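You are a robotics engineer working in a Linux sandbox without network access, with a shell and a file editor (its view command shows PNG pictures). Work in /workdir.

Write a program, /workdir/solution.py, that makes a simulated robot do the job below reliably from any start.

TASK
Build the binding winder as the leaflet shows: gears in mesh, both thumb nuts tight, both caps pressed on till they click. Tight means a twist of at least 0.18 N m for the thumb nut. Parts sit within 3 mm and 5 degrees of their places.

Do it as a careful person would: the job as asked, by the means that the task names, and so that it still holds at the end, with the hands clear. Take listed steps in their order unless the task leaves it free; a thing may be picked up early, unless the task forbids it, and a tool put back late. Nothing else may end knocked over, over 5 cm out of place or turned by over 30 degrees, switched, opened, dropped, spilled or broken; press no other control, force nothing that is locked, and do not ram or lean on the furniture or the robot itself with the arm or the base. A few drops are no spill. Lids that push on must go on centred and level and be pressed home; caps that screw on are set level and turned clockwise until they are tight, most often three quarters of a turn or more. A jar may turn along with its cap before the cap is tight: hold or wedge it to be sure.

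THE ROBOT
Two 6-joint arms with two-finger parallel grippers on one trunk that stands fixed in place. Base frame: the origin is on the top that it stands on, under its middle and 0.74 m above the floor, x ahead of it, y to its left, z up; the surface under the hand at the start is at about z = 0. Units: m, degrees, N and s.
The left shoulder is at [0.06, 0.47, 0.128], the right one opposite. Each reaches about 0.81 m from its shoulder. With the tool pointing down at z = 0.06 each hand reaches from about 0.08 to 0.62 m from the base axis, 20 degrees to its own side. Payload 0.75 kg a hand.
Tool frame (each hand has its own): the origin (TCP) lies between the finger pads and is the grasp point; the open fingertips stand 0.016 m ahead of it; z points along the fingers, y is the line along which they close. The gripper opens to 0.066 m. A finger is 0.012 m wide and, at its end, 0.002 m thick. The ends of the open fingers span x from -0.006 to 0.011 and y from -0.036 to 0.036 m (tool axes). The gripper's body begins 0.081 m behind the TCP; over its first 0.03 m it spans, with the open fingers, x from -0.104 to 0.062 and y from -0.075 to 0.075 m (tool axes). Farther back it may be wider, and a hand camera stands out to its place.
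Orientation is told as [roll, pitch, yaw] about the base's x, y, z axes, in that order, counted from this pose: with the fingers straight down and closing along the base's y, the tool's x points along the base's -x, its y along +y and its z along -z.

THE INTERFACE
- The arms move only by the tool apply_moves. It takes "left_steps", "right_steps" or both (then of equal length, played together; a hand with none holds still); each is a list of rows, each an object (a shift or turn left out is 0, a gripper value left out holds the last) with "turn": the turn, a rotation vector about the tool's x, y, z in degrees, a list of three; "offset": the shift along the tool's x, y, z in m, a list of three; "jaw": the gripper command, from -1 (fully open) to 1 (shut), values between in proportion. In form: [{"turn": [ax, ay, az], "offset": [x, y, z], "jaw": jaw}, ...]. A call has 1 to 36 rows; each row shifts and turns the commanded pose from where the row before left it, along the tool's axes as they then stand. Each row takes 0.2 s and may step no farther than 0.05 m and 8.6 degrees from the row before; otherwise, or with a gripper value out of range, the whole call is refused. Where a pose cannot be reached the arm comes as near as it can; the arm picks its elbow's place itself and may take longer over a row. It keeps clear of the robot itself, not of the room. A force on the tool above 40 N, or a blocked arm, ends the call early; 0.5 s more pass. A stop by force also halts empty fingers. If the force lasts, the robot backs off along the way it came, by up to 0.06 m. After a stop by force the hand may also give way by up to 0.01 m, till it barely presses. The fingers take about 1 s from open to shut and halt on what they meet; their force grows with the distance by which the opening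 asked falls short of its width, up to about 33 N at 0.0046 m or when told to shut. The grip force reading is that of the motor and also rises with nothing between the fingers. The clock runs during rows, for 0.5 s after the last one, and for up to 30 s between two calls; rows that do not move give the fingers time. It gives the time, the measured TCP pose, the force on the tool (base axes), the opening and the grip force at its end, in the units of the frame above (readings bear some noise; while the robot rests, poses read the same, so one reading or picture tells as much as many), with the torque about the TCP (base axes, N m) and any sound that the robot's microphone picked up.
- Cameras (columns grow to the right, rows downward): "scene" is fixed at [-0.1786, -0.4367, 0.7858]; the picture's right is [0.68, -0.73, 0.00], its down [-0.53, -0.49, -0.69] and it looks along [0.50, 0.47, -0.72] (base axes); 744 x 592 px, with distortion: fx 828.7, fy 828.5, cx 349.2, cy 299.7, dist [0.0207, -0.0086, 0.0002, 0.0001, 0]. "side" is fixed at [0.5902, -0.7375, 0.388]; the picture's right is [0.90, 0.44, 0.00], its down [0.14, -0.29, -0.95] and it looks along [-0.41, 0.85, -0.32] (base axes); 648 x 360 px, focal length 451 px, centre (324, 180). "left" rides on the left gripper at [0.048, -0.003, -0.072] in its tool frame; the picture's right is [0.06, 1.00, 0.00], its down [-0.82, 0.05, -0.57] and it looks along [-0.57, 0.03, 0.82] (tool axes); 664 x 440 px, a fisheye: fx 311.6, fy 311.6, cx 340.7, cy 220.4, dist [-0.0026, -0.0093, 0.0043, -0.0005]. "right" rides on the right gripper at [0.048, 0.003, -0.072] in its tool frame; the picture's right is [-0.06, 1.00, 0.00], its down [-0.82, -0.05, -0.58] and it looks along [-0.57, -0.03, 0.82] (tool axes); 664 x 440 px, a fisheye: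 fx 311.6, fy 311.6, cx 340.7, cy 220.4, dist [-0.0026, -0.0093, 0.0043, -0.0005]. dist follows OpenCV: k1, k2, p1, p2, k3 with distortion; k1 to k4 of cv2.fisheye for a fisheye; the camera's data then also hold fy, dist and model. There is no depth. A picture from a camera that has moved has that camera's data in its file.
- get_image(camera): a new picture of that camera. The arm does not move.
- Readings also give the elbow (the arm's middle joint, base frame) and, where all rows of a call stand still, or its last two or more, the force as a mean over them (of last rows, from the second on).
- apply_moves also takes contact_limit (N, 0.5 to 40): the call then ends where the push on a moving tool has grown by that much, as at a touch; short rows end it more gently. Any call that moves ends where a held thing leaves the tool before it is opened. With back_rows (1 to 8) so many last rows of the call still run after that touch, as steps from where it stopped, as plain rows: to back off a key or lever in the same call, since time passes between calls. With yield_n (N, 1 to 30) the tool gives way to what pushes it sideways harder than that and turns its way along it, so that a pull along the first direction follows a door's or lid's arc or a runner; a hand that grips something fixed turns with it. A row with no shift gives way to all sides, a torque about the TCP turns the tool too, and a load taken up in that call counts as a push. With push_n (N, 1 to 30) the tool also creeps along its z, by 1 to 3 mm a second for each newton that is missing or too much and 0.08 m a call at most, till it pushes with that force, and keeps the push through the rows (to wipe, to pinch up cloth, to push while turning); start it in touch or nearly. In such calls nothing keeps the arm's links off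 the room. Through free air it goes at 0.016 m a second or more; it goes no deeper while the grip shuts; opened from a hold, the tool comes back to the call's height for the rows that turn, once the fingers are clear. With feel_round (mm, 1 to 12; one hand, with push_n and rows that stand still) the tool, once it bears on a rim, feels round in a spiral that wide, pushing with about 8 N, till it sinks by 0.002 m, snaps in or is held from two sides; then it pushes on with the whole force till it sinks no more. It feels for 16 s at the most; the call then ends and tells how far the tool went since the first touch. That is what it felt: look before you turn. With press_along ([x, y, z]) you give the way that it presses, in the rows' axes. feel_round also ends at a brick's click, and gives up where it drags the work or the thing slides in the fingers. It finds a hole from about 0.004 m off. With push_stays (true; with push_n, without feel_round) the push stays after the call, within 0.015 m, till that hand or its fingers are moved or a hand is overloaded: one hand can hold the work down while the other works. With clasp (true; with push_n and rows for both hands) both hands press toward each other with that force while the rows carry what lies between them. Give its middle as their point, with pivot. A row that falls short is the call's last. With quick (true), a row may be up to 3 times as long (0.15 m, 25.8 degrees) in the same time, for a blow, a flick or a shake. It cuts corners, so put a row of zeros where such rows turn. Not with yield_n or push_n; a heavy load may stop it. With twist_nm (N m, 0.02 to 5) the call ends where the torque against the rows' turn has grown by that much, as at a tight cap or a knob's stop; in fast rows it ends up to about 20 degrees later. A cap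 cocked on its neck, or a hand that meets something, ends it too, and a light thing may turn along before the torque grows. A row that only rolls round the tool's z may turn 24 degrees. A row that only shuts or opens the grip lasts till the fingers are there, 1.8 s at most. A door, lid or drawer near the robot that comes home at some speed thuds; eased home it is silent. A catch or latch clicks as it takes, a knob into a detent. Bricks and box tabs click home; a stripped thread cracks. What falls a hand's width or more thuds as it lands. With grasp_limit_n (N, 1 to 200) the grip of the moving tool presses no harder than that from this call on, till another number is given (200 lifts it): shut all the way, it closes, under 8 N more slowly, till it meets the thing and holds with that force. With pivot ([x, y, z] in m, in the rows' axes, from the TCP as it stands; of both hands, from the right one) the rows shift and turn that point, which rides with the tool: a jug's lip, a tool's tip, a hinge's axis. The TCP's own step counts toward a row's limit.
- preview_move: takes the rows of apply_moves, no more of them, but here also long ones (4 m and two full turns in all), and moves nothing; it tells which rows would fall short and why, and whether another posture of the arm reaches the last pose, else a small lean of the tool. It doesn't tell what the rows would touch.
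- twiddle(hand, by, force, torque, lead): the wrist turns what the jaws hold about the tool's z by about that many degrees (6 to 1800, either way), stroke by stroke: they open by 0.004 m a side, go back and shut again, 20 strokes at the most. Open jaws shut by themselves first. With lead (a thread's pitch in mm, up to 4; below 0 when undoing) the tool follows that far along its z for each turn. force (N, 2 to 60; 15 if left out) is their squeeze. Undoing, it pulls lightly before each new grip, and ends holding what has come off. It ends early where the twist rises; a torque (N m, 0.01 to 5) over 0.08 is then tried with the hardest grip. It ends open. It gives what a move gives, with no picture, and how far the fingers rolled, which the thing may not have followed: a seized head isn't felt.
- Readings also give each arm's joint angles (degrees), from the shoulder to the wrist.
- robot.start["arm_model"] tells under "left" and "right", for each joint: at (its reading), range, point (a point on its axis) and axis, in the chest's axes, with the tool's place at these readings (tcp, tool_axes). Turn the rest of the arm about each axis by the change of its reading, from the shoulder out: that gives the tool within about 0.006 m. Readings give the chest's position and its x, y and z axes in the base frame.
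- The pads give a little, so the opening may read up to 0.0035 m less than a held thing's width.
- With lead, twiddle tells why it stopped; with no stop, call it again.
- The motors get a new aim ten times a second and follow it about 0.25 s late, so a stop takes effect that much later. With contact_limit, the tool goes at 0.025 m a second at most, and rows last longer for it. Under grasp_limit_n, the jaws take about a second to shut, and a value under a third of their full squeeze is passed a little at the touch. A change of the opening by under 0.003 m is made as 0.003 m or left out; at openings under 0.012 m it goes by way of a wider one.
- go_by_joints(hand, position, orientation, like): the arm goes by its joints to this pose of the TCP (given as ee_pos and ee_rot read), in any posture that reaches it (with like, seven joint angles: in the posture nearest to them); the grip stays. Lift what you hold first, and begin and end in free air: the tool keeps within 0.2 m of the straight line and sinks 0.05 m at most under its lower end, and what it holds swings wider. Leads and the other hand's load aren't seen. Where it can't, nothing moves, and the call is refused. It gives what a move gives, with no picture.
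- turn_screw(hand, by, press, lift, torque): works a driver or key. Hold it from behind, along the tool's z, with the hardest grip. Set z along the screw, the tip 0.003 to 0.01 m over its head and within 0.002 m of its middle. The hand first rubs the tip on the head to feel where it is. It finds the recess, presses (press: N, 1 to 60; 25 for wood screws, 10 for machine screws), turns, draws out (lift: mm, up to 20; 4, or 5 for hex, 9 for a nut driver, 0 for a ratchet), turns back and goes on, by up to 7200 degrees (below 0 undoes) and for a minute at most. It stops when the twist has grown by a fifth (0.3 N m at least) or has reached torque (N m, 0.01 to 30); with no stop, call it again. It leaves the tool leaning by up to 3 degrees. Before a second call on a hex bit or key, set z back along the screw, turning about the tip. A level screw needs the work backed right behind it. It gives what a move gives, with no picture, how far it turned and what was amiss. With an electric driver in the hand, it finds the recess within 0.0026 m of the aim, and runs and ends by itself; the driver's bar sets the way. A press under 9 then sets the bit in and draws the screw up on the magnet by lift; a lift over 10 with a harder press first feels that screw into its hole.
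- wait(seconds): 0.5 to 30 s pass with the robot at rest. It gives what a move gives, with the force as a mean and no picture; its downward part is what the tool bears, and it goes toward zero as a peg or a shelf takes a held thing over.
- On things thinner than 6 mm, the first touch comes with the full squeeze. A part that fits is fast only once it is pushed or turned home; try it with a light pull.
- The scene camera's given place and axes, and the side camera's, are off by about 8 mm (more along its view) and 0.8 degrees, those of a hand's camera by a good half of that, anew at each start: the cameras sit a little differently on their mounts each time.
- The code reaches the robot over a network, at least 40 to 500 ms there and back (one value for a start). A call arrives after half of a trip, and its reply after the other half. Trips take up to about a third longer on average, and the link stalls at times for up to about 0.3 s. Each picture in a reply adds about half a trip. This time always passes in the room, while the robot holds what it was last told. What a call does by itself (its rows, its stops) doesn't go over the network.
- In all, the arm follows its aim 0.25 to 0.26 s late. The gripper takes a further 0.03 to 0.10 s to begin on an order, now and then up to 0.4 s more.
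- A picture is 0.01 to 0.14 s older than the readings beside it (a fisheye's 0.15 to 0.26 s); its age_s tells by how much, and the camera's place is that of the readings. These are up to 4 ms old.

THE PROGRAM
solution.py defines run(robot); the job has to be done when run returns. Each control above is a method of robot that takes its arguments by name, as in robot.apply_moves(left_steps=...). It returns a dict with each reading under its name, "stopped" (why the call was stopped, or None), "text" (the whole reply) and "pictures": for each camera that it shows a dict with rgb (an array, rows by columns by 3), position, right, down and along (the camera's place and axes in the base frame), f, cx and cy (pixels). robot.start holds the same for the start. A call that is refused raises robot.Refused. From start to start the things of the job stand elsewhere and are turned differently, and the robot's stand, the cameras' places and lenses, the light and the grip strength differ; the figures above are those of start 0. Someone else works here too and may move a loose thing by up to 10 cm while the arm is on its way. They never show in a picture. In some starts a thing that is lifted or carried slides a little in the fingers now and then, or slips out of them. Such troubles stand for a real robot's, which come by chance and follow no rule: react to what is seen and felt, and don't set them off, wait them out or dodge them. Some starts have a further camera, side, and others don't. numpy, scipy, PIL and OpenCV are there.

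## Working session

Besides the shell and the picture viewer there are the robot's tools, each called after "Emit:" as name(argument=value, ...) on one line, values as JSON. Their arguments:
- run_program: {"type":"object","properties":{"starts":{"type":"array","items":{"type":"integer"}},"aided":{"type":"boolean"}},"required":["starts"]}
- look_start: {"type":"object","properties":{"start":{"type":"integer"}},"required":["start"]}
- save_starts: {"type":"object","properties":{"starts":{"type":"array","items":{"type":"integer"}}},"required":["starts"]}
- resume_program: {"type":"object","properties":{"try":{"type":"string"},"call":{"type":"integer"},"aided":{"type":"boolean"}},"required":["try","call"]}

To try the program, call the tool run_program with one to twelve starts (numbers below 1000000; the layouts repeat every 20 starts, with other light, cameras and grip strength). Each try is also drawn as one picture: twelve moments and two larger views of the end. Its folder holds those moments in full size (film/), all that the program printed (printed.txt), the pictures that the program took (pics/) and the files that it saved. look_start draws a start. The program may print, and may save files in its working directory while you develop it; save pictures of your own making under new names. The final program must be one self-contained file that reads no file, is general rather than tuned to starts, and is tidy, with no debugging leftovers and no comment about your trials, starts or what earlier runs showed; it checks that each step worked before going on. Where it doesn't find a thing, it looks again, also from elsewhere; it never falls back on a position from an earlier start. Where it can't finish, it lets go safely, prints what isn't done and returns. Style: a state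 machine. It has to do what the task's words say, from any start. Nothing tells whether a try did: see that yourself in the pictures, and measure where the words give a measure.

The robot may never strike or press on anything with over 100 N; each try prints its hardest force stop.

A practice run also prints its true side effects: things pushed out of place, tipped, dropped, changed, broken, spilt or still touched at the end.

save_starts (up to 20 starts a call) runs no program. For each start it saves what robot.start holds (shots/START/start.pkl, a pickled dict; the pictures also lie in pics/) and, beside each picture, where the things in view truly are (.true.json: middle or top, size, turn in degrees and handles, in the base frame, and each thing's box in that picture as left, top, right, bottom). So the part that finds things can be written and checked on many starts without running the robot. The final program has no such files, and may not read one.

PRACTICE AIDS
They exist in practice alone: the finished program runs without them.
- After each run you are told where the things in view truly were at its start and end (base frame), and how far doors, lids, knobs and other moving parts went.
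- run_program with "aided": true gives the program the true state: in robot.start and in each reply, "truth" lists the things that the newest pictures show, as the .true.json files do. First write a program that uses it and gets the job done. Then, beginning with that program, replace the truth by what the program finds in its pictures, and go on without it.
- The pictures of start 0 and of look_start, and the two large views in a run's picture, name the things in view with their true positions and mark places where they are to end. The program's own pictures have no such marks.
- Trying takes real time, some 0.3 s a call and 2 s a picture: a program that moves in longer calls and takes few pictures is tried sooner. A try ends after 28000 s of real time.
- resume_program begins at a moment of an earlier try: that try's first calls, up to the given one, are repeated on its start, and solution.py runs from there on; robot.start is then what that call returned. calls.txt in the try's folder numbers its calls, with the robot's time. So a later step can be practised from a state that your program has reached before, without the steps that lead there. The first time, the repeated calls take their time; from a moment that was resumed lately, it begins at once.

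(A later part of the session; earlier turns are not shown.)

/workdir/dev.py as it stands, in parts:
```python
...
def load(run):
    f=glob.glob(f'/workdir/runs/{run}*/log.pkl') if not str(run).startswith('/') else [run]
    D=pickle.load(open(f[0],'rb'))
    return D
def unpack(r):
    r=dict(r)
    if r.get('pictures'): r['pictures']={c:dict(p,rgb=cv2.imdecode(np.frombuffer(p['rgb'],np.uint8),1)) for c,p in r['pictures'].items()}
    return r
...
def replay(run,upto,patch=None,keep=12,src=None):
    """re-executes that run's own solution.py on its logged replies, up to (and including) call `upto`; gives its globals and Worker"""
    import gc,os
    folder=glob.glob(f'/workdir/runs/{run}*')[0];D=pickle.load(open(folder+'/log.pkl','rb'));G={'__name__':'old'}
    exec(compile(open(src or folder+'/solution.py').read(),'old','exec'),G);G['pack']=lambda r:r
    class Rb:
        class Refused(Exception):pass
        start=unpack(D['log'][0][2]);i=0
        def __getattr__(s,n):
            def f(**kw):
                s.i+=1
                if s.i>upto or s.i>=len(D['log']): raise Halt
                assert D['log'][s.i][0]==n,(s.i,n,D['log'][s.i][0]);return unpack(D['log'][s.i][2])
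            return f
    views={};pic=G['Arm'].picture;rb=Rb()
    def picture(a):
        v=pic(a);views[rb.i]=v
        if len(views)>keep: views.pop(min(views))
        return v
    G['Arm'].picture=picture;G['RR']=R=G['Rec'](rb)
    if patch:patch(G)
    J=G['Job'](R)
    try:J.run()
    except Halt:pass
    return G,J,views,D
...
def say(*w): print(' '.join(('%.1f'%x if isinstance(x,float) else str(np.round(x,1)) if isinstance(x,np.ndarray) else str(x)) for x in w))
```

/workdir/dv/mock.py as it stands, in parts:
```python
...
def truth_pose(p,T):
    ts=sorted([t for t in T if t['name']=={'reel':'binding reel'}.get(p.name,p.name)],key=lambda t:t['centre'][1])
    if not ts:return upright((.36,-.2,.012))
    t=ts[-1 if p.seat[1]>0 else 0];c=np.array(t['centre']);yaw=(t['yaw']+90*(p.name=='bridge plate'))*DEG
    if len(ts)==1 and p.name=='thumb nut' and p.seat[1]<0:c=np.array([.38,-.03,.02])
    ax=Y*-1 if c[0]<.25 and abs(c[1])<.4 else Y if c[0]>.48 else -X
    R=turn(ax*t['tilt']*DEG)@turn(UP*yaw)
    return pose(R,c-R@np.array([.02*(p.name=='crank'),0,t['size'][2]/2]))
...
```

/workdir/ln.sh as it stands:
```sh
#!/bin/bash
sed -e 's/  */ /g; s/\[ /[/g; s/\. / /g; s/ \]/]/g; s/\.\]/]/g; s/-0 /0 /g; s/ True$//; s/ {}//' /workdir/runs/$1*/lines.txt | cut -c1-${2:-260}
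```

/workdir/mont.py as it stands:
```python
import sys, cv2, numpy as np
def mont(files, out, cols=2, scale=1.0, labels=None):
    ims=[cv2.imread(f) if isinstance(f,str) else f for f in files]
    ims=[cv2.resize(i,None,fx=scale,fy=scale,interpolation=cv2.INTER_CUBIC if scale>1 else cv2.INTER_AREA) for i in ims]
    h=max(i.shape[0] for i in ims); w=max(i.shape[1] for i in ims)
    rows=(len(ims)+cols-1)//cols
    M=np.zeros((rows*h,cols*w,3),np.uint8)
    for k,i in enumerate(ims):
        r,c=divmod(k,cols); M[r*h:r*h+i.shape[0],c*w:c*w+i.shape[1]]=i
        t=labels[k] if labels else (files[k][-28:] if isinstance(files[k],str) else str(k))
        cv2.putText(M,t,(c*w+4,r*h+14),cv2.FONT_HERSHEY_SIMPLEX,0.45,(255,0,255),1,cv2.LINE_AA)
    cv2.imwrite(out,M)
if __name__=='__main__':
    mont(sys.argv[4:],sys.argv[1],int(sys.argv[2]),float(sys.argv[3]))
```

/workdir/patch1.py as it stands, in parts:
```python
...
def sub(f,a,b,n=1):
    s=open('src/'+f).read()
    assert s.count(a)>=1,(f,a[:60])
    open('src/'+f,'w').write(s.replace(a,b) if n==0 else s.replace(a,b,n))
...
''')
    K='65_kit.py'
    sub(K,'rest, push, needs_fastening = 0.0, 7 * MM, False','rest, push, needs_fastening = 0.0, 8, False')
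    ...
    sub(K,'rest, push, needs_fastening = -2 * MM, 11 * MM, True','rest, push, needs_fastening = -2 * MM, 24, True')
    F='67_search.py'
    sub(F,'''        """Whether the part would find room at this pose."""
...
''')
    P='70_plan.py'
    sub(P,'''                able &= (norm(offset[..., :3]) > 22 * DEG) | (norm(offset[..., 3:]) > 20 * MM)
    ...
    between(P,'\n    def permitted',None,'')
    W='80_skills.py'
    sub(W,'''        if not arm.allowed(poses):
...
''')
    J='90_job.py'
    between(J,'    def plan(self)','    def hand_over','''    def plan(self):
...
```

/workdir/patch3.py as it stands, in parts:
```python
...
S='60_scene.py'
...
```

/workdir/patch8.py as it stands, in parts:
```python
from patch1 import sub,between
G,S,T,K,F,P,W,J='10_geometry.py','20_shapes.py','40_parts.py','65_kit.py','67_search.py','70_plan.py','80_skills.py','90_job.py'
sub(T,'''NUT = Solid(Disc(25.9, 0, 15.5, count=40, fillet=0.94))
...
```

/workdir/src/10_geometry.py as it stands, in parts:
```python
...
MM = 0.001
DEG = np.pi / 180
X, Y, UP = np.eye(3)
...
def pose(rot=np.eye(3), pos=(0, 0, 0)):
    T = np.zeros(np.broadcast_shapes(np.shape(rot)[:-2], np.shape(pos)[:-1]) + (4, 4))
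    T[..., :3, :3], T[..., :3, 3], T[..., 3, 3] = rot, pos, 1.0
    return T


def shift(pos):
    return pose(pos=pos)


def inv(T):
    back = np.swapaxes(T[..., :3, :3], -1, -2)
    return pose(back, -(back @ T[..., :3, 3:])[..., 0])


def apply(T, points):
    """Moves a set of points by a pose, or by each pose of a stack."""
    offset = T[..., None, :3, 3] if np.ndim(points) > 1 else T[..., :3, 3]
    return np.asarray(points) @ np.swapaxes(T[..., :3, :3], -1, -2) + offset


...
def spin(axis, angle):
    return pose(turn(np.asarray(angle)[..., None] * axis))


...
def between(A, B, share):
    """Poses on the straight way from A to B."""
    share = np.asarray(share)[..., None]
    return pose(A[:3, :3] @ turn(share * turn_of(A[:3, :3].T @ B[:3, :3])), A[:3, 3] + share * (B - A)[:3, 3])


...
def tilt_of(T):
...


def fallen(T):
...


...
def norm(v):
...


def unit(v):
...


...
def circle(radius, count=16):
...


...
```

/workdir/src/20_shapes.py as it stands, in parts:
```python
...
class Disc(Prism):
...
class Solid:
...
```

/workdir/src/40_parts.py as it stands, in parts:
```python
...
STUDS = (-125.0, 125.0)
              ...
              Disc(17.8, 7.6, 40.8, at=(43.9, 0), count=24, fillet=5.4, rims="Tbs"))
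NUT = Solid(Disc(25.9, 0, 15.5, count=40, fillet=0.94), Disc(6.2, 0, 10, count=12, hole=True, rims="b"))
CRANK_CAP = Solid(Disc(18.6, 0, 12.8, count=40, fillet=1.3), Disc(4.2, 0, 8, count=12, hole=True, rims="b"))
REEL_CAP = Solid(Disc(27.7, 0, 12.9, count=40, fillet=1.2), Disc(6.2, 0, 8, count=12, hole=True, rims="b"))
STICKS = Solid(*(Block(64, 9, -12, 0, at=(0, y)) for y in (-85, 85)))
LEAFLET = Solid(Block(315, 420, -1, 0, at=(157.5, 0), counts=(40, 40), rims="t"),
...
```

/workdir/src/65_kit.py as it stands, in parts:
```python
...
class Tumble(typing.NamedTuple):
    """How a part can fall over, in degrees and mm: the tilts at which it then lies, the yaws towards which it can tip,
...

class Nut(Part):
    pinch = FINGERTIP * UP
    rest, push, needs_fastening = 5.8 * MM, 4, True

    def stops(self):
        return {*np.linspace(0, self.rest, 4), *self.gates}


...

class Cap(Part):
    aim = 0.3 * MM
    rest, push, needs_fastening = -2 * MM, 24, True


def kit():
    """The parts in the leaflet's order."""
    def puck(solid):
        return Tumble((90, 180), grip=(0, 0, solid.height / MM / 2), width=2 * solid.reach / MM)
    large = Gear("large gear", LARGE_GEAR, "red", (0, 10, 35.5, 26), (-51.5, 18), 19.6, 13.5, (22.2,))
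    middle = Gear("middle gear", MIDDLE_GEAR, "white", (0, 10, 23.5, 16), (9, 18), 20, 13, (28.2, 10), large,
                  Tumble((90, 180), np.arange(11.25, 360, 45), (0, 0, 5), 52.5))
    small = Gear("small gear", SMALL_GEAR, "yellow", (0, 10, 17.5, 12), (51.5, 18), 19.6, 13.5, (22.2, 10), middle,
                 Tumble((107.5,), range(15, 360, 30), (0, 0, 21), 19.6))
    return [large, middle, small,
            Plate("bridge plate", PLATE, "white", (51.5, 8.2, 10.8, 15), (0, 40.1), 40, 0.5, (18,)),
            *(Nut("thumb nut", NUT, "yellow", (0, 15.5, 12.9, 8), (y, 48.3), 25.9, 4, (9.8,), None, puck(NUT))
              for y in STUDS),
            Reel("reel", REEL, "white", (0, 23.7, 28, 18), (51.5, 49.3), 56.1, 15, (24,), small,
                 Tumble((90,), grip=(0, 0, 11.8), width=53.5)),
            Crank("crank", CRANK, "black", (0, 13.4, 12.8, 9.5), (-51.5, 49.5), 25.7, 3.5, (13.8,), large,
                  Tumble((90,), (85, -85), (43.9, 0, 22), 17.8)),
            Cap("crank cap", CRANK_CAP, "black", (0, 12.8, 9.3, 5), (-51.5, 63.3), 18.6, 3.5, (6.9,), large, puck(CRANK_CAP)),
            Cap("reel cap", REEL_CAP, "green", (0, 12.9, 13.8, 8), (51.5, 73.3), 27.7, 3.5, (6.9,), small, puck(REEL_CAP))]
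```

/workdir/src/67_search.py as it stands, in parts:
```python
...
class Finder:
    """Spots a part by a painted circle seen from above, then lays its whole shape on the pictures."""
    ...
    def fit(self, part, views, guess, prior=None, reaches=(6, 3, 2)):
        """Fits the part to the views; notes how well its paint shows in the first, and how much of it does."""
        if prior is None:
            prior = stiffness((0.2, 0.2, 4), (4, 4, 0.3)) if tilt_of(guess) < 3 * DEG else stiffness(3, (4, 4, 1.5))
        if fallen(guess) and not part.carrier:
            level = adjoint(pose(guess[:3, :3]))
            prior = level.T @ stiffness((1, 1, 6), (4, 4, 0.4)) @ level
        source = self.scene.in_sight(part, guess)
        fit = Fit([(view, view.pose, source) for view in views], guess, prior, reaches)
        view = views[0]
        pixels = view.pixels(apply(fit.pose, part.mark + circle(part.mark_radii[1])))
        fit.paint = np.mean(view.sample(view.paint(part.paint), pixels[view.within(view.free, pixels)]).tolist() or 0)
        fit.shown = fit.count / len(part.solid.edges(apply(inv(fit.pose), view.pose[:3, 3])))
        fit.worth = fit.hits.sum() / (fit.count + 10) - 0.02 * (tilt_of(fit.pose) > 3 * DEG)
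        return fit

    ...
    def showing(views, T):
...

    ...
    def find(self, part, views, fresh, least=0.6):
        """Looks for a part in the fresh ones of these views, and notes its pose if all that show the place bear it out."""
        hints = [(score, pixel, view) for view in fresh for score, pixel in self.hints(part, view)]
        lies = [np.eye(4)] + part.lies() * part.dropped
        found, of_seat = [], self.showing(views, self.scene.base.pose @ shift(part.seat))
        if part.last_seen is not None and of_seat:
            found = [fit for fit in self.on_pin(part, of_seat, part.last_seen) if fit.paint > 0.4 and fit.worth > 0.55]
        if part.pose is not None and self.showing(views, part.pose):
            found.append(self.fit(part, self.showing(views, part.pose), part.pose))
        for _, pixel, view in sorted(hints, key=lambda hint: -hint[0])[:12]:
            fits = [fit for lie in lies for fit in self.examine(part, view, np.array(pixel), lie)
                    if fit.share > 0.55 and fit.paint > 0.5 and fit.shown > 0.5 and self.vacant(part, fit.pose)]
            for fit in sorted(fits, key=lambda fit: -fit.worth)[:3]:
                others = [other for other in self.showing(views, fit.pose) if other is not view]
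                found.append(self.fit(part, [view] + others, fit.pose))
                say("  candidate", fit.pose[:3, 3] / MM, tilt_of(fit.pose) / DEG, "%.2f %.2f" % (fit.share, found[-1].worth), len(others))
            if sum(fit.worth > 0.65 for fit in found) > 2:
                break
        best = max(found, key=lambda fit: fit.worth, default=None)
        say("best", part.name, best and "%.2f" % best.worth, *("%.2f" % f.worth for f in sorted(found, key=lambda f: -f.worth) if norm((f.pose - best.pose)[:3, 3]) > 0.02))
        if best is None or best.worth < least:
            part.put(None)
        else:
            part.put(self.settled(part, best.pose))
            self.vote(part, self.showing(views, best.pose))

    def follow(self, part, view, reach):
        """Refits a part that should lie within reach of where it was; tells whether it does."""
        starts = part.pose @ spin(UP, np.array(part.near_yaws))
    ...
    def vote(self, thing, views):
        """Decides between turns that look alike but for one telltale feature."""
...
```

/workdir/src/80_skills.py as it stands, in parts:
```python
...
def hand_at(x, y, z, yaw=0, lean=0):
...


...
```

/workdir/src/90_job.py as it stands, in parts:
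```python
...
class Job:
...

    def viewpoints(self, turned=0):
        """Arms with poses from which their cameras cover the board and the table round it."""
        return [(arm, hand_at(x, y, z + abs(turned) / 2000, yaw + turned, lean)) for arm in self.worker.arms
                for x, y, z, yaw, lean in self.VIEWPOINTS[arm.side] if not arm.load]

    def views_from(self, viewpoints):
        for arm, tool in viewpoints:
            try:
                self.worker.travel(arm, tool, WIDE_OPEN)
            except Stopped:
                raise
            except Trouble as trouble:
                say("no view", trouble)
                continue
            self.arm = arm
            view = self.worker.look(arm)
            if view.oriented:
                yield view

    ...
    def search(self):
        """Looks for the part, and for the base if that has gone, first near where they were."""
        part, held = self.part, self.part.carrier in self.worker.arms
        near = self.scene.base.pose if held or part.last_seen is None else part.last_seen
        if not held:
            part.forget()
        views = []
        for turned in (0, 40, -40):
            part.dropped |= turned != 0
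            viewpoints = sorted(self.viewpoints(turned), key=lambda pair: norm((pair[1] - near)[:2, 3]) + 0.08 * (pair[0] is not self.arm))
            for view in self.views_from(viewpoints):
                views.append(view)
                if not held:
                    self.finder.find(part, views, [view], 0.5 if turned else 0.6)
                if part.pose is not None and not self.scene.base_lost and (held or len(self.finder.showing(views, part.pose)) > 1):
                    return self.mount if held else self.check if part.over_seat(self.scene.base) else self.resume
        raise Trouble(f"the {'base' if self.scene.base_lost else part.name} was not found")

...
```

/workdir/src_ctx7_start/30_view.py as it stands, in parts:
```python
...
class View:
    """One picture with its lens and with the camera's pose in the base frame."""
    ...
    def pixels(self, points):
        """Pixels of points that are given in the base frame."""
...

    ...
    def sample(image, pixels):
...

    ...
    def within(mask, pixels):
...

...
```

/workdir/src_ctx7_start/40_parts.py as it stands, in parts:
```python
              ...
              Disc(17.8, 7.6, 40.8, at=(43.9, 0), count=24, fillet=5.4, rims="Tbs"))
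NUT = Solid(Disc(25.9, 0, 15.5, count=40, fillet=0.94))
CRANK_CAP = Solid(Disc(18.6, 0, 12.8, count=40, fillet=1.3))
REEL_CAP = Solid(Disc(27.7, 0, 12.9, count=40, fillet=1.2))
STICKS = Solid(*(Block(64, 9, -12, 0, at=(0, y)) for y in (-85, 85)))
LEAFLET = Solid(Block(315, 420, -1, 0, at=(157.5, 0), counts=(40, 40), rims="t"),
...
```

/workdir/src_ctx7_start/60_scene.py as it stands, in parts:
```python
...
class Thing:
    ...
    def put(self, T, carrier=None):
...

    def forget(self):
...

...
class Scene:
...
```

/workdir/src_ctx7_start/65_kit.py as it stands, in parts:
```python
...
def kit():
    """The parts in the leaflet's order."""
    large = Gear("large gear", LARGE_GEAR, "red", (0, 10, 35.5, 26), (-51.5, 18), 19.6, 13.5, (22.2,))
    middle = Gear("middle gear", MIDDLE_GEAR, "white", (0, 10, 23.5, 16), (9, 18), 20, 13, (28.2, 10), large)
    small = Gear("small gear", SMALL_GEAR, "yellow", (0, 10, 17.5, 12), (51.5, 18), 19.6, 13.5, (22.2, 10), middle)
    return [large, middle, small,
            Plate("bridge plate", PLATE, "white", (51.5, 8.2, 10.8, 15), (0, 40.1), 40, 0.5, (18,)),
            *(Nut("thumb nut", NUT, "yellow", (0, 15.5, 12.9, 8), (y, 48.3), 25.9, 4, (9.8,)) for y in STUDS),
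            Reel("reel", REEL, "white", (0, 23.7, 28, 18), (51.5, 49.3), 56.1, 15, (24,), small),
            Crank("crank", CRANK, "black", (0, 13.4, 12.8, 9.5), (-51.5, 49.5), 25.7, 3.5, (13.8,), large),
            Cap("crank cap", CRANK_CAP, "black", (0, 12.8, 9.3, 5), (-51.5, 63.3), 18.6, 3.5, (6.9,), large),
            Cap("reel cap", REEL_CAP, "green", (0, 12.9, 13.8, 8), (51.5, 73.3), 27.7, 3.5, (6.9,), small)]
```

```bash
cd /workdir; for k in 0 2 6; do echo "=== $k"; ./ln.sh 018_start$k 130 | grep -E "TIP|FOUND|TROUBLE|righting" ; done
```

```text
=== 0
22 TIP middle gear 90 1.0
52 FOUND middle gear [300.5 -223.1 38.1] 90.3 truth [([308.0, -215.0, 38.0], 90)]
52 TIP middle gear 172 1.8
78 FOUND middle gear [277.7 -250.2 33] 179.7 truth [([277.0, -248.0, 23.0], 180)]
78 righting 179.7 90.0 1.6 8
101 FOUND middle gear [309 -187.8 38] 90.0 truth [([302.0, -195.0, 38.0], 90)]
101 righting 90.0 22.0 0.4 1
123 FOUND middle gear [307.8 -190.5 12] 0.0 truth [([307.0, -188.0, 23.0], 0)]
123 TIP crank 78 1.7
128 TROUBLE the crank is not where it was
150 FOUND crank [369.5 -289.8 12] 0.0 truth [([360.0, -305.0, 32.0], 0), ([461.0, -119.0, 19.0], 0)]
150 TIP crank 78 0.5
174 FOUND crank [419 -176 25.1] 90.4 truth [([410.0, -201.0, 23.0], 90), ([461.0, -119.0, 19.0], 0)]
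174 righting 90.4 22.0 0.1 1
198 FOUND crank [387.2 -208.2 12] 0.0 truth [([396.0, -223.0, 32.0], 0), ([461.0, -119.0, 19.0], 0)]
198 TIP thumb nut 76 1.7
233 FOUND thumb nut [442.1 -167.9 25] 89.9 truth [([436.0, -158.0, 25.0], 90), ([358.0, -137.0, 20.0], 0)]
233 TIP thumb nut 160 2.6
257 FOUND thumb nut [275.2 -134.1 28] 179.3 truth [([273.0, -132.0, 20.0], 180), ([358.0, -137.0, 20.0], 0)]
257 righting 179.3 90.0 2.0 8
267 TROUBLE the right hand was stopped: stopped in row 19 (right hand): the held thing left the tool; the commanded pose is now th
274 FOUND thumb nut [326.2 -251.3 12] 0.0 truth [([326.0, -249.0, 20.0], 0), ([358.0, -137.0, 20.0], 0)]
274 TIP crank cap 76 1.2
304 FOUND crank cap [412.9 -136.4 21.4] 89.5 truth [([408.0, -128.0, 21.0], 90)]
304 TIP crank cap 160 1.4
330 FOUND crank cap [293.3 -133.7 12] 0.0 truth [([291.0, -131.0, 19.0], 180)]
330 TIP small gear 85 1.5
334 TROUBLE the small gear is not where it was
351 FOUND small gear [96.1 43.5 0] 0.0 truth [([93.0, 44.0, 31.0], 0)]
351 TIP reel cap 78 0.7
382 FOUND reel cap [415.4 -167 25.7] 87.2 truth [([410.0, -158.0, 26.0], 85)]
382 TIP reel cap 160 1.9
410 FOUND reel cap [412.1 -162.1 12] 0.0 truth [([410.0, -159.0, 19.0], 180)]
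410 TIP reel 82 1.6
469 FOUND reel [272 262.2 40.5] 90.1 truth [([278.0, 258.0, 40.0], 90), ([410.0, -159.0, 19.0], 180)]
469 righting 90.1 22.0 0.3 1
493 FOUND reel [399 226.9 12] 0.0 truth [([395.0, 230.0, 24.0], 0), ([410.0, -159.0, 19.0], 180)]
=== 2
22 TIP crank cap 76 0.8
47 FOUND crank cap [233.3 -108.2 21.3] 89.1 truth [([230.0, -99.0, 21.0], 90)]
47 TIP crank cap 160 2.7
70 FOUND crank cap [384.2 -104.3 12] 0.0 truth [([381.0, -100.0, 19.0], 180)]
70 TIP small gear 85 0.6
95 FOUND small gear [235.3 -151.4 34] 107.0 truth [([232.0, -119.0, 25.0], 107)]
95 righting 107.0 22.0 0.6 1
127 FOUND small gear [252.8 249.3 12] 0.0 truth [([247.0, 252.0, 43.0], 0)]
127 TIP reel cap 78 1.3
166 FOUND reel cap [458.7 -140.4 25.9] 86.9 truth [([452.0, -130.0, 26.0], 85)]
166 TIP reel cap 160 1.5
191 FOUND reel cap [324.7 -162.3 12] 0.0 truth [([322.0, -159.0, 19.0], 180)]
191 TIP reel 82 0.8
227 FOUND reel [373.9 262.5 40.2] 89.8 truth [([379.0, 260.0, 40.0], 90), ([322.0, -159.0, 19.0], 180)]
227 righting 89.8 22.0 0.0 1
253 FOUND reel [385.9 285.4 12] 0.0 truth [([380.0, 289.0, 24.0], 180), ([322.0, -159.0, 19.0], 180)]
253 TIP middle gear 90 inf
253 TIP crank 78 1.5
278 FOUND crank [251.5 2.8 24.8] 87.7 truth [([386.0, -228.0, 23.0], 90), ([381.0, -100.0, 19.0], 180)]
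278 righting 87.7 22.0 inf 1
278 righting 87.7 87.7 inf 1
278 TROUBLE found no way to set the crank upright
284 FOUND crank [360.5 -224 24.9] 90.1 truth [([386.0, -228.0, 23.0], 90), ([381.0, -100.0, 19.0], 180)]
284 righting 90.1 22.0 0.0 1
330 FOUND crank [76.5 366.3 0] 0.0 truth [([432.0, -208.0, 32.0], 0), ([381.0, -100.0, 19.0], 180)]
330 TIP crank 78 inf
330 TIP thumb nut 76 0.7
377 FOUND thumb nut [390.4 -168.2 25.2] 90.1 truth [([396.0, 183.0, 20.0], 0), ([388.0, -157.0, 25.0], 90)]
377 TIP thumb nut 160 1.7
400 FOUND thumb nut [470.3 -136.5 27.9] 179.7 truth [([396.0, 183.0, 20.0], 0), ([467.0, -132.0, 20.0], 180)]
400 righting 179.7 90.0 3.0 8
421 FOUND thumb nut [475.9 -200.7 25.1] 89.8 truth [([396.0, 183.0, 20.0], 0), ([469.0, -189.0, 25.0], 90)]
421 righting 89.8 22.0 0.6 1
443 FOUND thumb nut [470.9 -195.8 12] 0.0 truth [([396.0, 183.0, 20.0], 0), ([468.0, -191.0, 20.0], 0)]
=== 6
22 TIP middle gear 90 8.1
66 FOUND middle gear [229 -156.3 38.1] 89.9 truth [([235.0, -161.0, 38.0], 90)]
66 TIP middle gear 172 5.5
89 FOUND middle gear [234.3 -187.6 33.5] 179.4 truth [([232.0, -187.0, 23.0], 180)]
89 righting 179.4 90.0 1.6 8
119 FOUND middle gear [281.3 -157.1 38.2] 90.2 truth [([273.0, -165.0, 38.0], 90)]
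119 righting 90.2 22.0 0.2 1
141 FOUND middle gear [235.1 -217.8 12] 0.0 truth [([233.0, -217.0, 23.0], 0)]
141 TIP crank 78 2.0
169 FOUND crank [294.2 -270.5 24.3] 90.6 truth [([311.0, -248.0, 23.0], 90), ([384.0, -68.0, 19.0], 0)]
169 righting 90.6 22.0 0.4 1
191 FOUND crank [348.7 -218.4 12] 0.0 truth [([357.0, -235.0, 32.0], 0), ([384.0, -68.0, 19.0], 0)]
191 TIP crank 78 0.9
193 TROUBLE the crank is not where it was
200 FOUND crank [418.8 -277.1 12] 0.0 truth [([429.0, -292.0, 32.0], 0), ([384.0, -68.0, 19.0], 0)]
200 TIP thumb nut 76 1.0
226 FOUND thumb nut [278.8 -168.5 24.8] 88.8 truth [([273.0, -161.0, 25.0], 87), ([390.0, -125.0, 20.0], 0)]
226 TIP thumb nut 160 1.7
249 FOUND thumb nut [278.6 -159 12] 0.0 truth [([276.0, -158.0, 20.0], 180), ([390.0, -125.0, 20.0], 0)]
249 TIP crank cap 76 1.6
278 FOUND crank cap [339.2 -162.9 21.4] 89.0 truth [([340.0, -156.0, 21.0], 87)]
278 TIP crank cap 160 1.8
299 FOUND crank cap [324.1 -192.7 12] 0.0 truth [([322.0, -191.0, 19.0], 180)]
299 TIP small gear 85 1.3
342 FOUND small gear [422.7 -203.2 34] 106.3 truth [([405.0, -177.0, 25.0], 107)]
342 righting 106.3 22.0 0.7 1
381 FOUND small gear [237.2 221.6 12] 0.0 truth [([235.0, 222.0, 43.0], 0)]
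381 TIP reel cap 78 1.4
416 FOUND reel cap [450.8 -139.5 25.7] 87.3 truth [([445.0, -133.0, 26.0], 85)]
416 TIP reel cap 160 1.4
441 FOUND reel cap [473.1 -159.2 12] 0.0 truth [([470.0, -158.0, 19.0], 180)]
441 TIP reel 82 1.1
499 FOUND reel [256.2 292.1 40.1] 90.0 truth [([266.0, 293.0, 40.0], 90), ([470.0, -158.0, 19.0], 180)]
499 righting 90.0 22.0 0.7 1
523 FOUND reel [339.8 260.3 12] 0.0 truth [([337.0, 261.0, 24.0], 0), ([470.0, -158.0, 19.0], 180)]
```

```bash
cd /workdir && ./ln.sh 018_start2 110 | awk '$1>=270 && $1<=330' | grep -vE "settle|lower|follow|held|grip" | cut -c1-100 | head -70; echo; ./ln.sh 018_start0 110 | awk '$1>=124 && $1<=150' | grep -E "best|follow|TROU" ; ./ln.sh 018_start0 110 | awk '$1>=430 && $1<=469' | grep -E "best|follow|TROU"
```

```text
270 == search crank 703.5
272 best crank None
275 candidate [415.1 139.5 45] 89.9 0.56 0.45 0
275 candidate [428 143 24.8] 89.8 0.55 0.46 0
275 candidate [395.4 128.4 45] 90.0 0.56 0.48 0
275 best crank 0.48 0.46 0.45
278 candidate [250.4 2.4 24.8] 90.0 0.56 0.62 2
278 candidate [256.9 7.8 42.8] 90.2 0.56 0.40 2
278 best crank 0.62
278 == resume crank 736.2
278 FOUND crank [251.5 2.8 24.8] 87.7 truth [([386.0, -228.0, 23.0], 90), ([381.0, -100.0, 19.0], 18
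278 == plan crank 736.2
278 righting 87.7 22.0 inf 1
278 righting 87.7 87.7 inf 1
278 TROUBLE found no way to set the crank upright
278 == recover crank 736.2
280 == search crank 743.3
282 candidate [360.5 -224 24.9] 89.4 0.94 0.81 0
282 best crank 0.81
284 candidate [360.6 -224 24.8] 90.3 0.91 0.82 1
284 best crank 0.82
284 == resume crank 755.7
284 FOUND crank [360.5 -224 24.9] 90.1 truth [([386.0, -228.0, 23.0], 90), ([381.0, -100.0, 19.0], 1
284 == plan crank 755.7
284 righting 90.1 22.0 0.0 1
284 right False lean 56.0 at [360.5 -224 24.9] 90.1 yaw 29.5 30.0
284 == pick crank 755.7
292 == turn_over crank 771.1
303 == search crank 794.3
305 best crank None
307 best crank None
310 candidate [425.9 171.3 12] 0.0 0.60 0.53 1
310 best crank 0.53
313 best crank None
315 best crank None
318 candidate [169 428.4 12.8] 88.5 0.73 0.69 0
318 candidate [105.9 368.6 -0] 0.0 0.59 0.54 0
318 best crank 0.69 0.54
321 best crank 0.68
324 candidate [517.5 231.8 12.8] 90.4 0.58 0.52 3
324 candidate [510.8 219.4 24.7] 89.7 0.56 0.47 3
324 candidate [517.2 199.9 12.9] 90.3 0.60 0.49 3
324 candidate [510.5 196.9 24.8] 89.7 0.59 0.44 3
324 best crank 0.67 0.52 0.49 0.47 0.44
326 candidate [76.6 563.6 12.8] 90.0 0.59 0.55 0
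326 candidate [89.9 545.6 12.8] 88.4 0.58 0.60 0
326 candidate [88.7 558.5 -0] 0.0 0.56 0.52 0
326 candidate [96 556.3 12.8] 90.0 0.57 0.52 0
326 best crank 0.60 0.55 0.53
328 best crank None
330 candidate [76.9 366.9 0] 0.0 0.57 0.50 2
330 best crank 0.50
330 == resume crank 904.2
330 FOUND crank [76.5 366.3 0] 0.0 truth [([432.0, -208.0, 32.0], 0), ([381.0, -100.0, 19.0], 180)]
330 == choose crank 904.2
330 == tip crank 904.2
330 TIP crank 78 inf
330 == choose crank 904.2
330 == tip thumb nut 904.2
330 TIP thumb nut 76 0.7

126 follow 0.83 0.0 83 [0 0 -0.1 -0.1 0 0.1]
128 follow 0.78 0.0 74 [-0.1 0 -0.1 0 -0.2 0.1]
128 TROUBLE the crank is not where it was
134 best crank None
137 best crank None
140 best crank None
142 best crank None
145 best crank None
147 best crank None
150 best crank 0.94
433 best reel None
435 best reel None
438 best reel None
441 best reel None
444 best reel None
446 best reel None
449 best reel None
451 best reel 0.35
454 best reel None
456 best reel None
458 best reel None
461 best reel None
464 best reel None
467 best reel 0.29
469 best reel 0.81 0.23 0.22
```

```bash
cd /workdir && cat > t.py <<'E'
from dev import *
for k,n in((0,493),(2,443),(6,523)):
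    G,J,views,D=replay('018_start%d'%k,n,keep=1,patch=lambda G:G.update(Job=G['Test']) or 0) if 0 else (0,0,0,0)
E
python3 - <<'E'
import re
s=open('/workdir/dev.py').read()
s=s.replace("J=G['Job'](R)","J=G.get('Test',G['Job'])(R)")
s+='''
def harvest(run,name,states=('search',)):
    "replays a run and saves, for every search, the scene before it, its views and the truth"
    out=[];cur=[]
    def patch(G):
        search=G['Job'].search;find=G['Finder'].find
        def srch(s):
            cur[:]=[dict(part=s.parts.index(s.part),poses=[t.pose for t in [s.scene.board]+s.scene.things],views=[],last=s.part.pose if s.part.pose is not None else s.part.last_seen)];out.append(cur[0])
            return search(s)
        def fnd(f,part,views,fresh,*a):
            if len(fresh)==1 and cur:
                v=fresh[0];i=len(G['RR'].log)-1;cur[0]['views'].append(dict(i=i,pose=v.pose,free=np.packbits(v.free),cast=v.cast))
            return find(f,part,views,fresh,*a)
        G['Job'].search=srch;G['Finder'].find=fnd
    G,J,views,D=replay(run,9999,patch,keep=1)
    for c in out:
        for v in c['views']:v['pic']=D['log'][v['i']][2]
        c['truth']=[t for v in c['views'] for t in v['pic'].get('truth') or []]
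    pickle.dump(out,open(name,'wb'))
def case(c):
    parts=kit();S=Scene(parts);S.mapped=True
    for t,T in zip([S.board]+S.things,c['poses']):t.put(T)
    views=[]
    for d in c['views']:
        v=View(next(iter(unpack(d['pic'])['pictures'].values())));v.pose,v.cast,v.oriented=d['pose'],d['cast'],True;v.free=np.unpackbits(d['free']).reshape(v.free.shape).astype(bool);views.append(v)
    p=parts[c['part']];p.put(c['last']);p.forget();p.dropped=True
    return S,p,views
'''
open('/workdir/dev.py','w').write(s)
E
cat > t.py <<'E'
from dev import *
harvest('018_start'+sys.argv[1],'h18_%s.pkl'%sys.argv[1])
E
for k in 0 2 6; do python3 t.py $k > /dev/null 2>t$k.err; tail -2 t$k.err; done; ls -la h18*
```

```text
Still running in the background as job /tmp/bash_jobs.1000/7a8258624767 (pid 7666).
```

```bash
cd /workdir && cat /tmp/bash_jobs.1000/7a8258624767/stdout | tail -5; cat > t.py <<'E'
from dev import *
ims=[]
for run,ids in(('018_start0',(126,128,134)),('018_start2',(272,305,307))):
  D=load(run)
  for i in ids:
    r=unpack(D['log'][i][2]);c,p=next(iter(r['pictures'].items()));ims.append(p['rgb'][:330,80:584,::-1])
cv2.imwrite('o.png',np.vstack([np.hstack(ims[:3]),np.hstack(ims[3:])]))
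E
python3 t.py
```

```text
-rw-r--r-- 1 agent agent 29606014 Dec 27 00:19 h18_0.pkl
-rw-r--r-- 1 agent agent 28029935 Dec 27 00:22 h18_2.pkl
-rw-r--r-- 1 agent agent 32562279 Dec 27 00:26 h18_6.pkl
```

View /workdir/o.png

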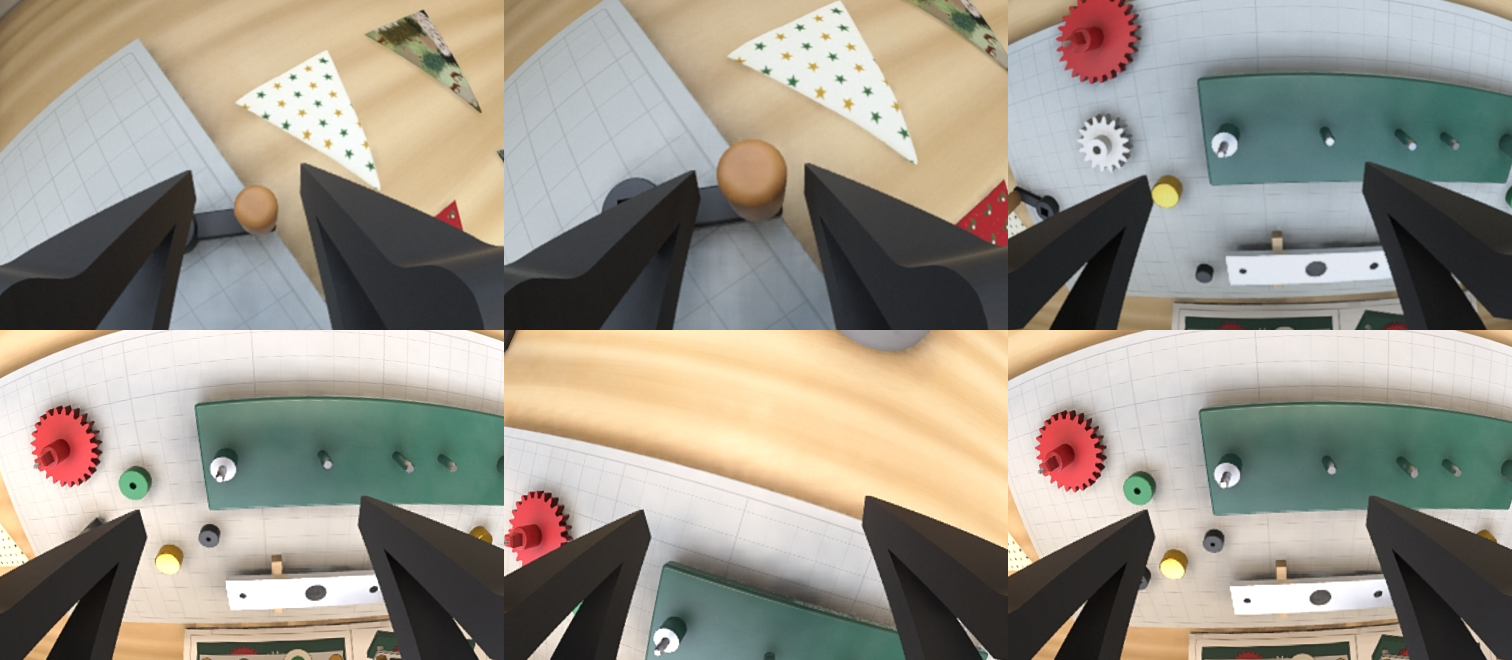

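```bash
cd /workdir && cat > t.py <<'E'
from dev import *
ims=[]
for k in(0,2,6):
  C=pickle.load(open(f'h18_{k}.pkl','rb'))
  for n,c in enumerate(C):
    if c['part'] not in(4,8,9):continue
    S,p,views=case(c)
    nxt=C[n+1]['poses'][4+c['part']] if n+1<len(C) else None
    T=[t for t in c['truth'] if t['name']==p.name];last=c['last'][:3,3]
    if not T:continue
    t=min(T,key=lambda t:norm(np.array(t['centre'])-last))
    F=Finder(S);vs=[]
    for v in views:
        vs.append(v)
    import dev;dev.say=lambda *w:0
    F.find(p,vs,vs[-2:])
    if p.pose is None:continue
    for v in F.showing(views,p.pose)[:2]:
        im=cv2.resize(v.rgb[...,::-1].astype(np.uint8),None,fx=2,fy=2,interpolation=cv2.INTER_CUBIC);q=(v.pixels(apply(p.pose,UP*.007))*2).astype(int)
        im=np.pad(im,((60,60),(60,60),(0,0)))[q[1]:q[1]+120,q[0]:q[0]+120].copy();cv2.putText(im,'%d %d/%d'%(k,t['tilt'],tilt_of(p.pose)/DEG),(2,12),0,.4,(255,0,255),1);ims.append(im)
ims+=[ims[0]*0]*(-len(ims)%11)
cv2.imwrite('o.png',np.vstack([np.hstack(ims[i:i+11]) for i in range(0,len(ims),11)]))
E
time python3 t.py
```

```text
real	1m0.943s
user	0m59.672s
sys	0m0.269s
```

View /workdir/o.png

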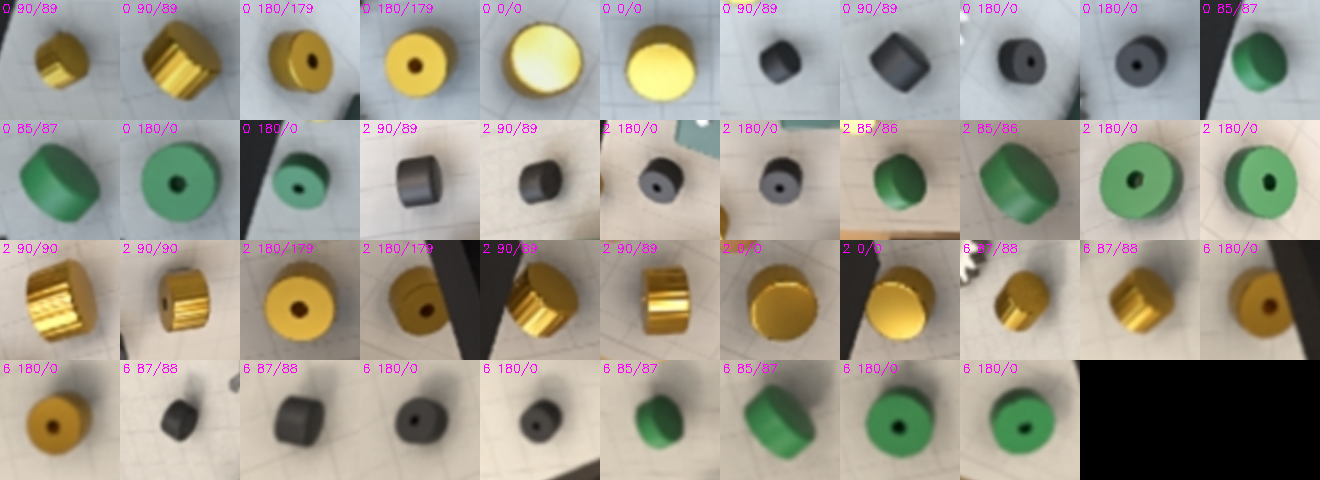

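```bash
cd /workdir && cat > patch9.py <<'E'
from patch1 import sub,between
G,S,T,K,F,P,W,J='10_geometry.py','20_shapes.py','40_parts.py','65_kit.py','67_search.py','70_plan.py','80_skills.py','90_job.py'
between(T,'NUT = Solid','STICKS = ','''NUT = Solid(Disc(25.9, 0, 15.5, count=40, fillet=0.94))
CRANK_CAP = Solid(Disc(18.6, 0, 12.8, count=40, fillet=1.3))
REEL_CAP = Solid(Disc(27.7, 0, 12.9, count=40, fillet=1.2))
''')
sub(K,'''class Nut(Part):''','''class Puck(Part):
    """A round part whose two ends look alike but for the hole in its foot."""

    def __init__(self, *args):
        super().__init__(*args)
        self.tumble = Tumble((90,), grip=(0, 0, self.solid.height / MM / 2), width=self.girth / MM)


class Nut(Puck):''')
sub(K,'class Cap(Part):','class Cap(Puck):')
sub(K,'''    def puck(solid):
        return Tumble((90, 180), grip=(0, 0, solid.height / MM / 2), width=2 * solid.reach / MM)
''','')
sub(K,''', 25.9, 4, (9.8,), None, puck(NUT))
              for y in STUDS),''',''', 25.9, 4, (9.8,)) for y in STUDS),''')
sub(K,', large, puck(CRANK_CAP))',', large)')
sub(K,', small, puck(REEL_CAP))',', small)')
sub(F,'''.tolist() or 0)''','''.tolist() or 0.4)''')
sub(F,'''- 0.02 * (tilt_of(fit.pose) > 3 * DEG)''','''- 0.02 * (tilt_of(fit.pose) > 3 * DEG) - 0.04 * fallen(fit.pose)''')
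sub(F,'''            self.vote(part, self.showing(views, best.pose))
''','''            self.vote(part, self.showing(views, best.pose))
            if isinstance(part, Puck) and part.dropped:
                self.tell_ends(part, views)
''')
open('src/'+F,'a').write('''
    def tell_ends(self, puck, views):
        """Turns a dropped nut or cap end for end if the dark spot of its hole is not where it is taken to be. In doubt
        it points as it did when it was last seen."""
        ends = puck.pose, puck.pose @ shift(UP * puck.solid.height) @ spin(Y, np.pi)
        score = 0.0 if puck.last_seen is None else 0.03 * puck.last_seen[:3, 2] @ puck.pose[:3, 2]
        for view, (end, sign) in itertools.product(views, zip(ends, (1, -1))):
            eye = apply(inv(end), view.pose[:3, 3])
            centre, ring = (view.pixels(apply(end, circle(radius))) for radius in (0.7 * MM, 6 * MM))
            if unit(eye)[2] < -0.4 and norm(eye) < 0.3 and view.within(view.free, ring).all():
                dark, light = (np.median(view.sample(view.rgb, pixels).sum(1)) + 15 for pixels in (centre, ring))
                say("  end", sign, "%.2f %.2f" % (unit(eye)[2], dark / light), norm(eye) / MM)
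                score -= sign * unit(eye)[2] * (0.78 - dark / light)
        puck.put(ends[int(score < 0)])
''')
between(J,'''    def viewpoints(self''','''    def views_from''','''    def viewpoints(self, turned=0, place=None):
        """Arms with poses from which their cameras cover the board and the table round it, or else one place."""
        close = place is not None and [(place[0], place[1] + aside, 0.15, 0, 10) for aside in (-0.03, 0.03)]
        return [(arm, hand_at(x, y, z + abs(turned) / 2000, yaw + turned, lean)) for arm in self.worker.arms
                for x, y, z, yaw, lean in close or self.VIEWPOINTS[arm.side] if not arm.load]

''')
between(J,'''        near = self.scene.base.pose if held''','''            for view in self.views_from(viewpoints)''','''        if not held:
            part.forget()
        near = (self.scene.base.pose if held or part.last_seen is None else part.last_seen)[:3, 3]
        views = []
        for turned in (0, 40, -40):
            part.dropped |= turned != 0
            nearest_arm = min(self.worker.arms, key=lambda arm: norm(arm.chain.points[1] - near) - 0.1 * (arm is self.arm))
            viewpoints = [pair for pair in self.viewpoints(turned, near) if pair[0] is nearest_arm]
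            viewpoints += sorted(self.viewpoints(turned), key=lambda pair: norm(pair[1][:2, 3] - near[:2]) + 0.08 * (pair[0] is not nearest_arm))
''')
sub(J,'0.5 if turned else 0.6)','0.52 if turned < 0 else 0.6)')
E
python3 patch9.py; cat > dv/findtest.py <<'E'
from dev import *
import dev
V=len(sys.argv)>2;L=[]
def sy(*w):
    if w[0]=='  end':L.append('%+d:%s'%(w[1],w[2].split()[1]))
dev.say=sy
for k in sys.argv[1].split(','):
  C=pickle.load(open(k+'.pkl','rb'))
  for n,c in enumerate(C):
    S,p,views=case(c);F=Finder(S);last=c['last'][:3,3];T=[t for t in c['truth'] if t['name']=={'reel':'binding reel'}.get(p.name,p.name)]
    if not T or (V and c['part'] not in eval(sys.argv[2])):continue
    t=min(T,key=lambda t:norm(np.array(t['centre'])-last));fits=[];fit=F.fit
    def f2(part,vs,*a,**k):
        r=fit(part,vs,*a,**k);fits.append((r,len(vs)));return r
    vs=[];t0=time.time();ok=False
    for v in views:
        L.clear();vs.append(v);F.find(p,vs,[v])
        if p.pose is not None and len(F.showing(vs,p.pose))>1:ok=True;break
    w=F.fit(p,F.showing(vs,p.pose),p.pose).worth if ok else 0
    print(k,p.name,t['tilt'],'views',len(vs),ok and 'tilt %.0f err %.0f worth %.2f'%(tilt_of(p.pose)/DEG,norm(apply(p.pose,p.solid.rims.max(0)/2+p.solid.rims.min(0)/2)-t['centre'])/MM,w),*L,'%.0fs'%(time.time()-t0),flush=True)
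E
cp dv/findtest.py t.py; time python3 t.py h18_0,h18_2,h18_6
```

```text
h18_0 middle gear 90 views 4 tilt 90 err 3 worth 0.74 18s
h18_0 middle gear 180 views 3 tilt 180 err 2 worth 0.84 8s
h18_0 middle gear 90 views 2 tilt 90 err 3 worth 0.71 7s
h18_0 middle gear 0 views 2 tilt 0 err 3 worth 0.88 7s
h18_0 crank 0 views 7 tilt 0 err 3 worth 0.94 26s
h18_0 crank 90 views 3 tilt 90 err 3 worth 0.83 6s
h18_0 crank 0 views 2 tilt 0 err 3 worth 0.84 6s
h18_0 thumb nut 90 views 6 tilt 90 err 4 worth 0.81 3s
h18_0 thumb nut 180 views 3 tilt 180 err 3 worth 0.82 -1:0.20 -1:0.24 1s
h18_0 thumb nut 0 views 2 tilt 0 err 2 worth 0.77 -1:1.01 -1:1.00 2s
h18_0 crank cap 90 views 4 tilt 90 err 3 worth 0.80 4s
h18_0 crank cap 180 views 3 tilt 180 err 4 worth 0.83 -1:0.31 -1:0.21 3s
h18_0 small gear 0 views 5 tilt 0 err 3 worth 0.91 2s
h18_0 reel cap 85 views 6 tilt 87 err 4 worth 0.81 10s
h18_0 reel cap 180 views 3 tilt 180 err 4 worth 0.84 -1:0.27 6s
h18_0 reel 90 views 15 tilt 90 err 5 worth 0.76 41s
h18_0 reel 0 views 3 tilt 0 err 5 worth 0.91 6s
h18_2 crank cap 90 views 2 tilt 89 err 4 worth 0.82 1s
h18_2 crank cap 180 views 2 tilt 180 err 5 worth 0.84 -1:0.25 -1:0.27 1s
h18_2 small gear 107 views 3 tilt 107 err 4 worth 0.77 3s
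h18_2 small gear 0 views 4 tilt 0 err 6 worth 0.87 1s
h18_2 reel cap 85 views 6 tilt 87 err 6 worth 0.80 9s
h18_2 reel cap 180 views 2 tilt 180 err 4 worth 0.86 -1:0.32 -1:0.21 4s
h18_2 reel 90 views 7 tilt 90 err 6 worth 0.77 20s
h18_2 reel 180 views 4 tilt 0 err 7 worth 0.88 10s
h18_2 crank 90 views 3 False 12s
h18_2 crank 90 views 2 tilt 90 err 4 worth 0.78 6s
h18_2 crank 0 views 11 False 40s
h18_2 thumb nut 90 views 7 tilt 90 err 4 worth 0.82 4s
h18_2 thumb nut 180 views 2 tilt 180 err 6 worth 0.80 -1:0.24 1s
h18_2 thumb nut 90 views 2 tilt 90 err 6 worth 0.78 -1:0.99 1s
h18_2 thumb nut 0 views 2 tilt 0 err 6 worth 0.90 -1:0.96 -1:1.02 1s
h18_6 middle gear 90 views 8 tilt 90 err 3 worth 0.73 34s
h18_6 middle gear 180 views 2 tilt 179 err 2 worth 0.79 4s
h18_6 middle gear 90 views 4 tilt 90 err 3 worth 0.63 16s
h18_6 middle gear 0 views 2 tilt 0 err 2 worth 0.89 7s
h18_6 crank 90 views 3 tilt 91 err 4 worth 0.84 9s
h18_6 crank 0 views 2 tilt 0 err 2 worth 0.88 6s
h18_6 crank 0 views 2 tilt 0 err 3 worth 0.84 8s
h18_6 thumb nut 87 views 3 tilt 89 err 2 worth 0.82 -1:0.97 1s
h18_6 thumb nut 180 views 2 tilt 180 err 3 worth 0.80 -1:0.32 1s
h18_6 crank cap 87 views 4 tilt 89 err 3 worth 0.78 6s
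h18_6 crank cap 180 views 2 tilt 180 err 3 worth 0.81 -1:0.32 3s
h18_6 small gear 107 views 10 tilt 106 err 3 worth 0.70 4s
h18_6 small gear 0 views 5 tilt 0 err 2 worth 0.85 2s
h18_6 reel cap 85 views 6 tilt 87 err 3 worth 0.83 7s
h18_6 reel cap 180 views 2 tilt 180 err 3 worth 0.83 -1:0.15 -1:0.26 3s
h18_6 reel 90 views 16 tilt 90 err 2 worth 0.77 39s
h18_6 reel 0 views 3 tilt 0 err 3 worth 0.86 7s
real	7m8.551s
user	7m4.656s
sys	0m0.621s
```

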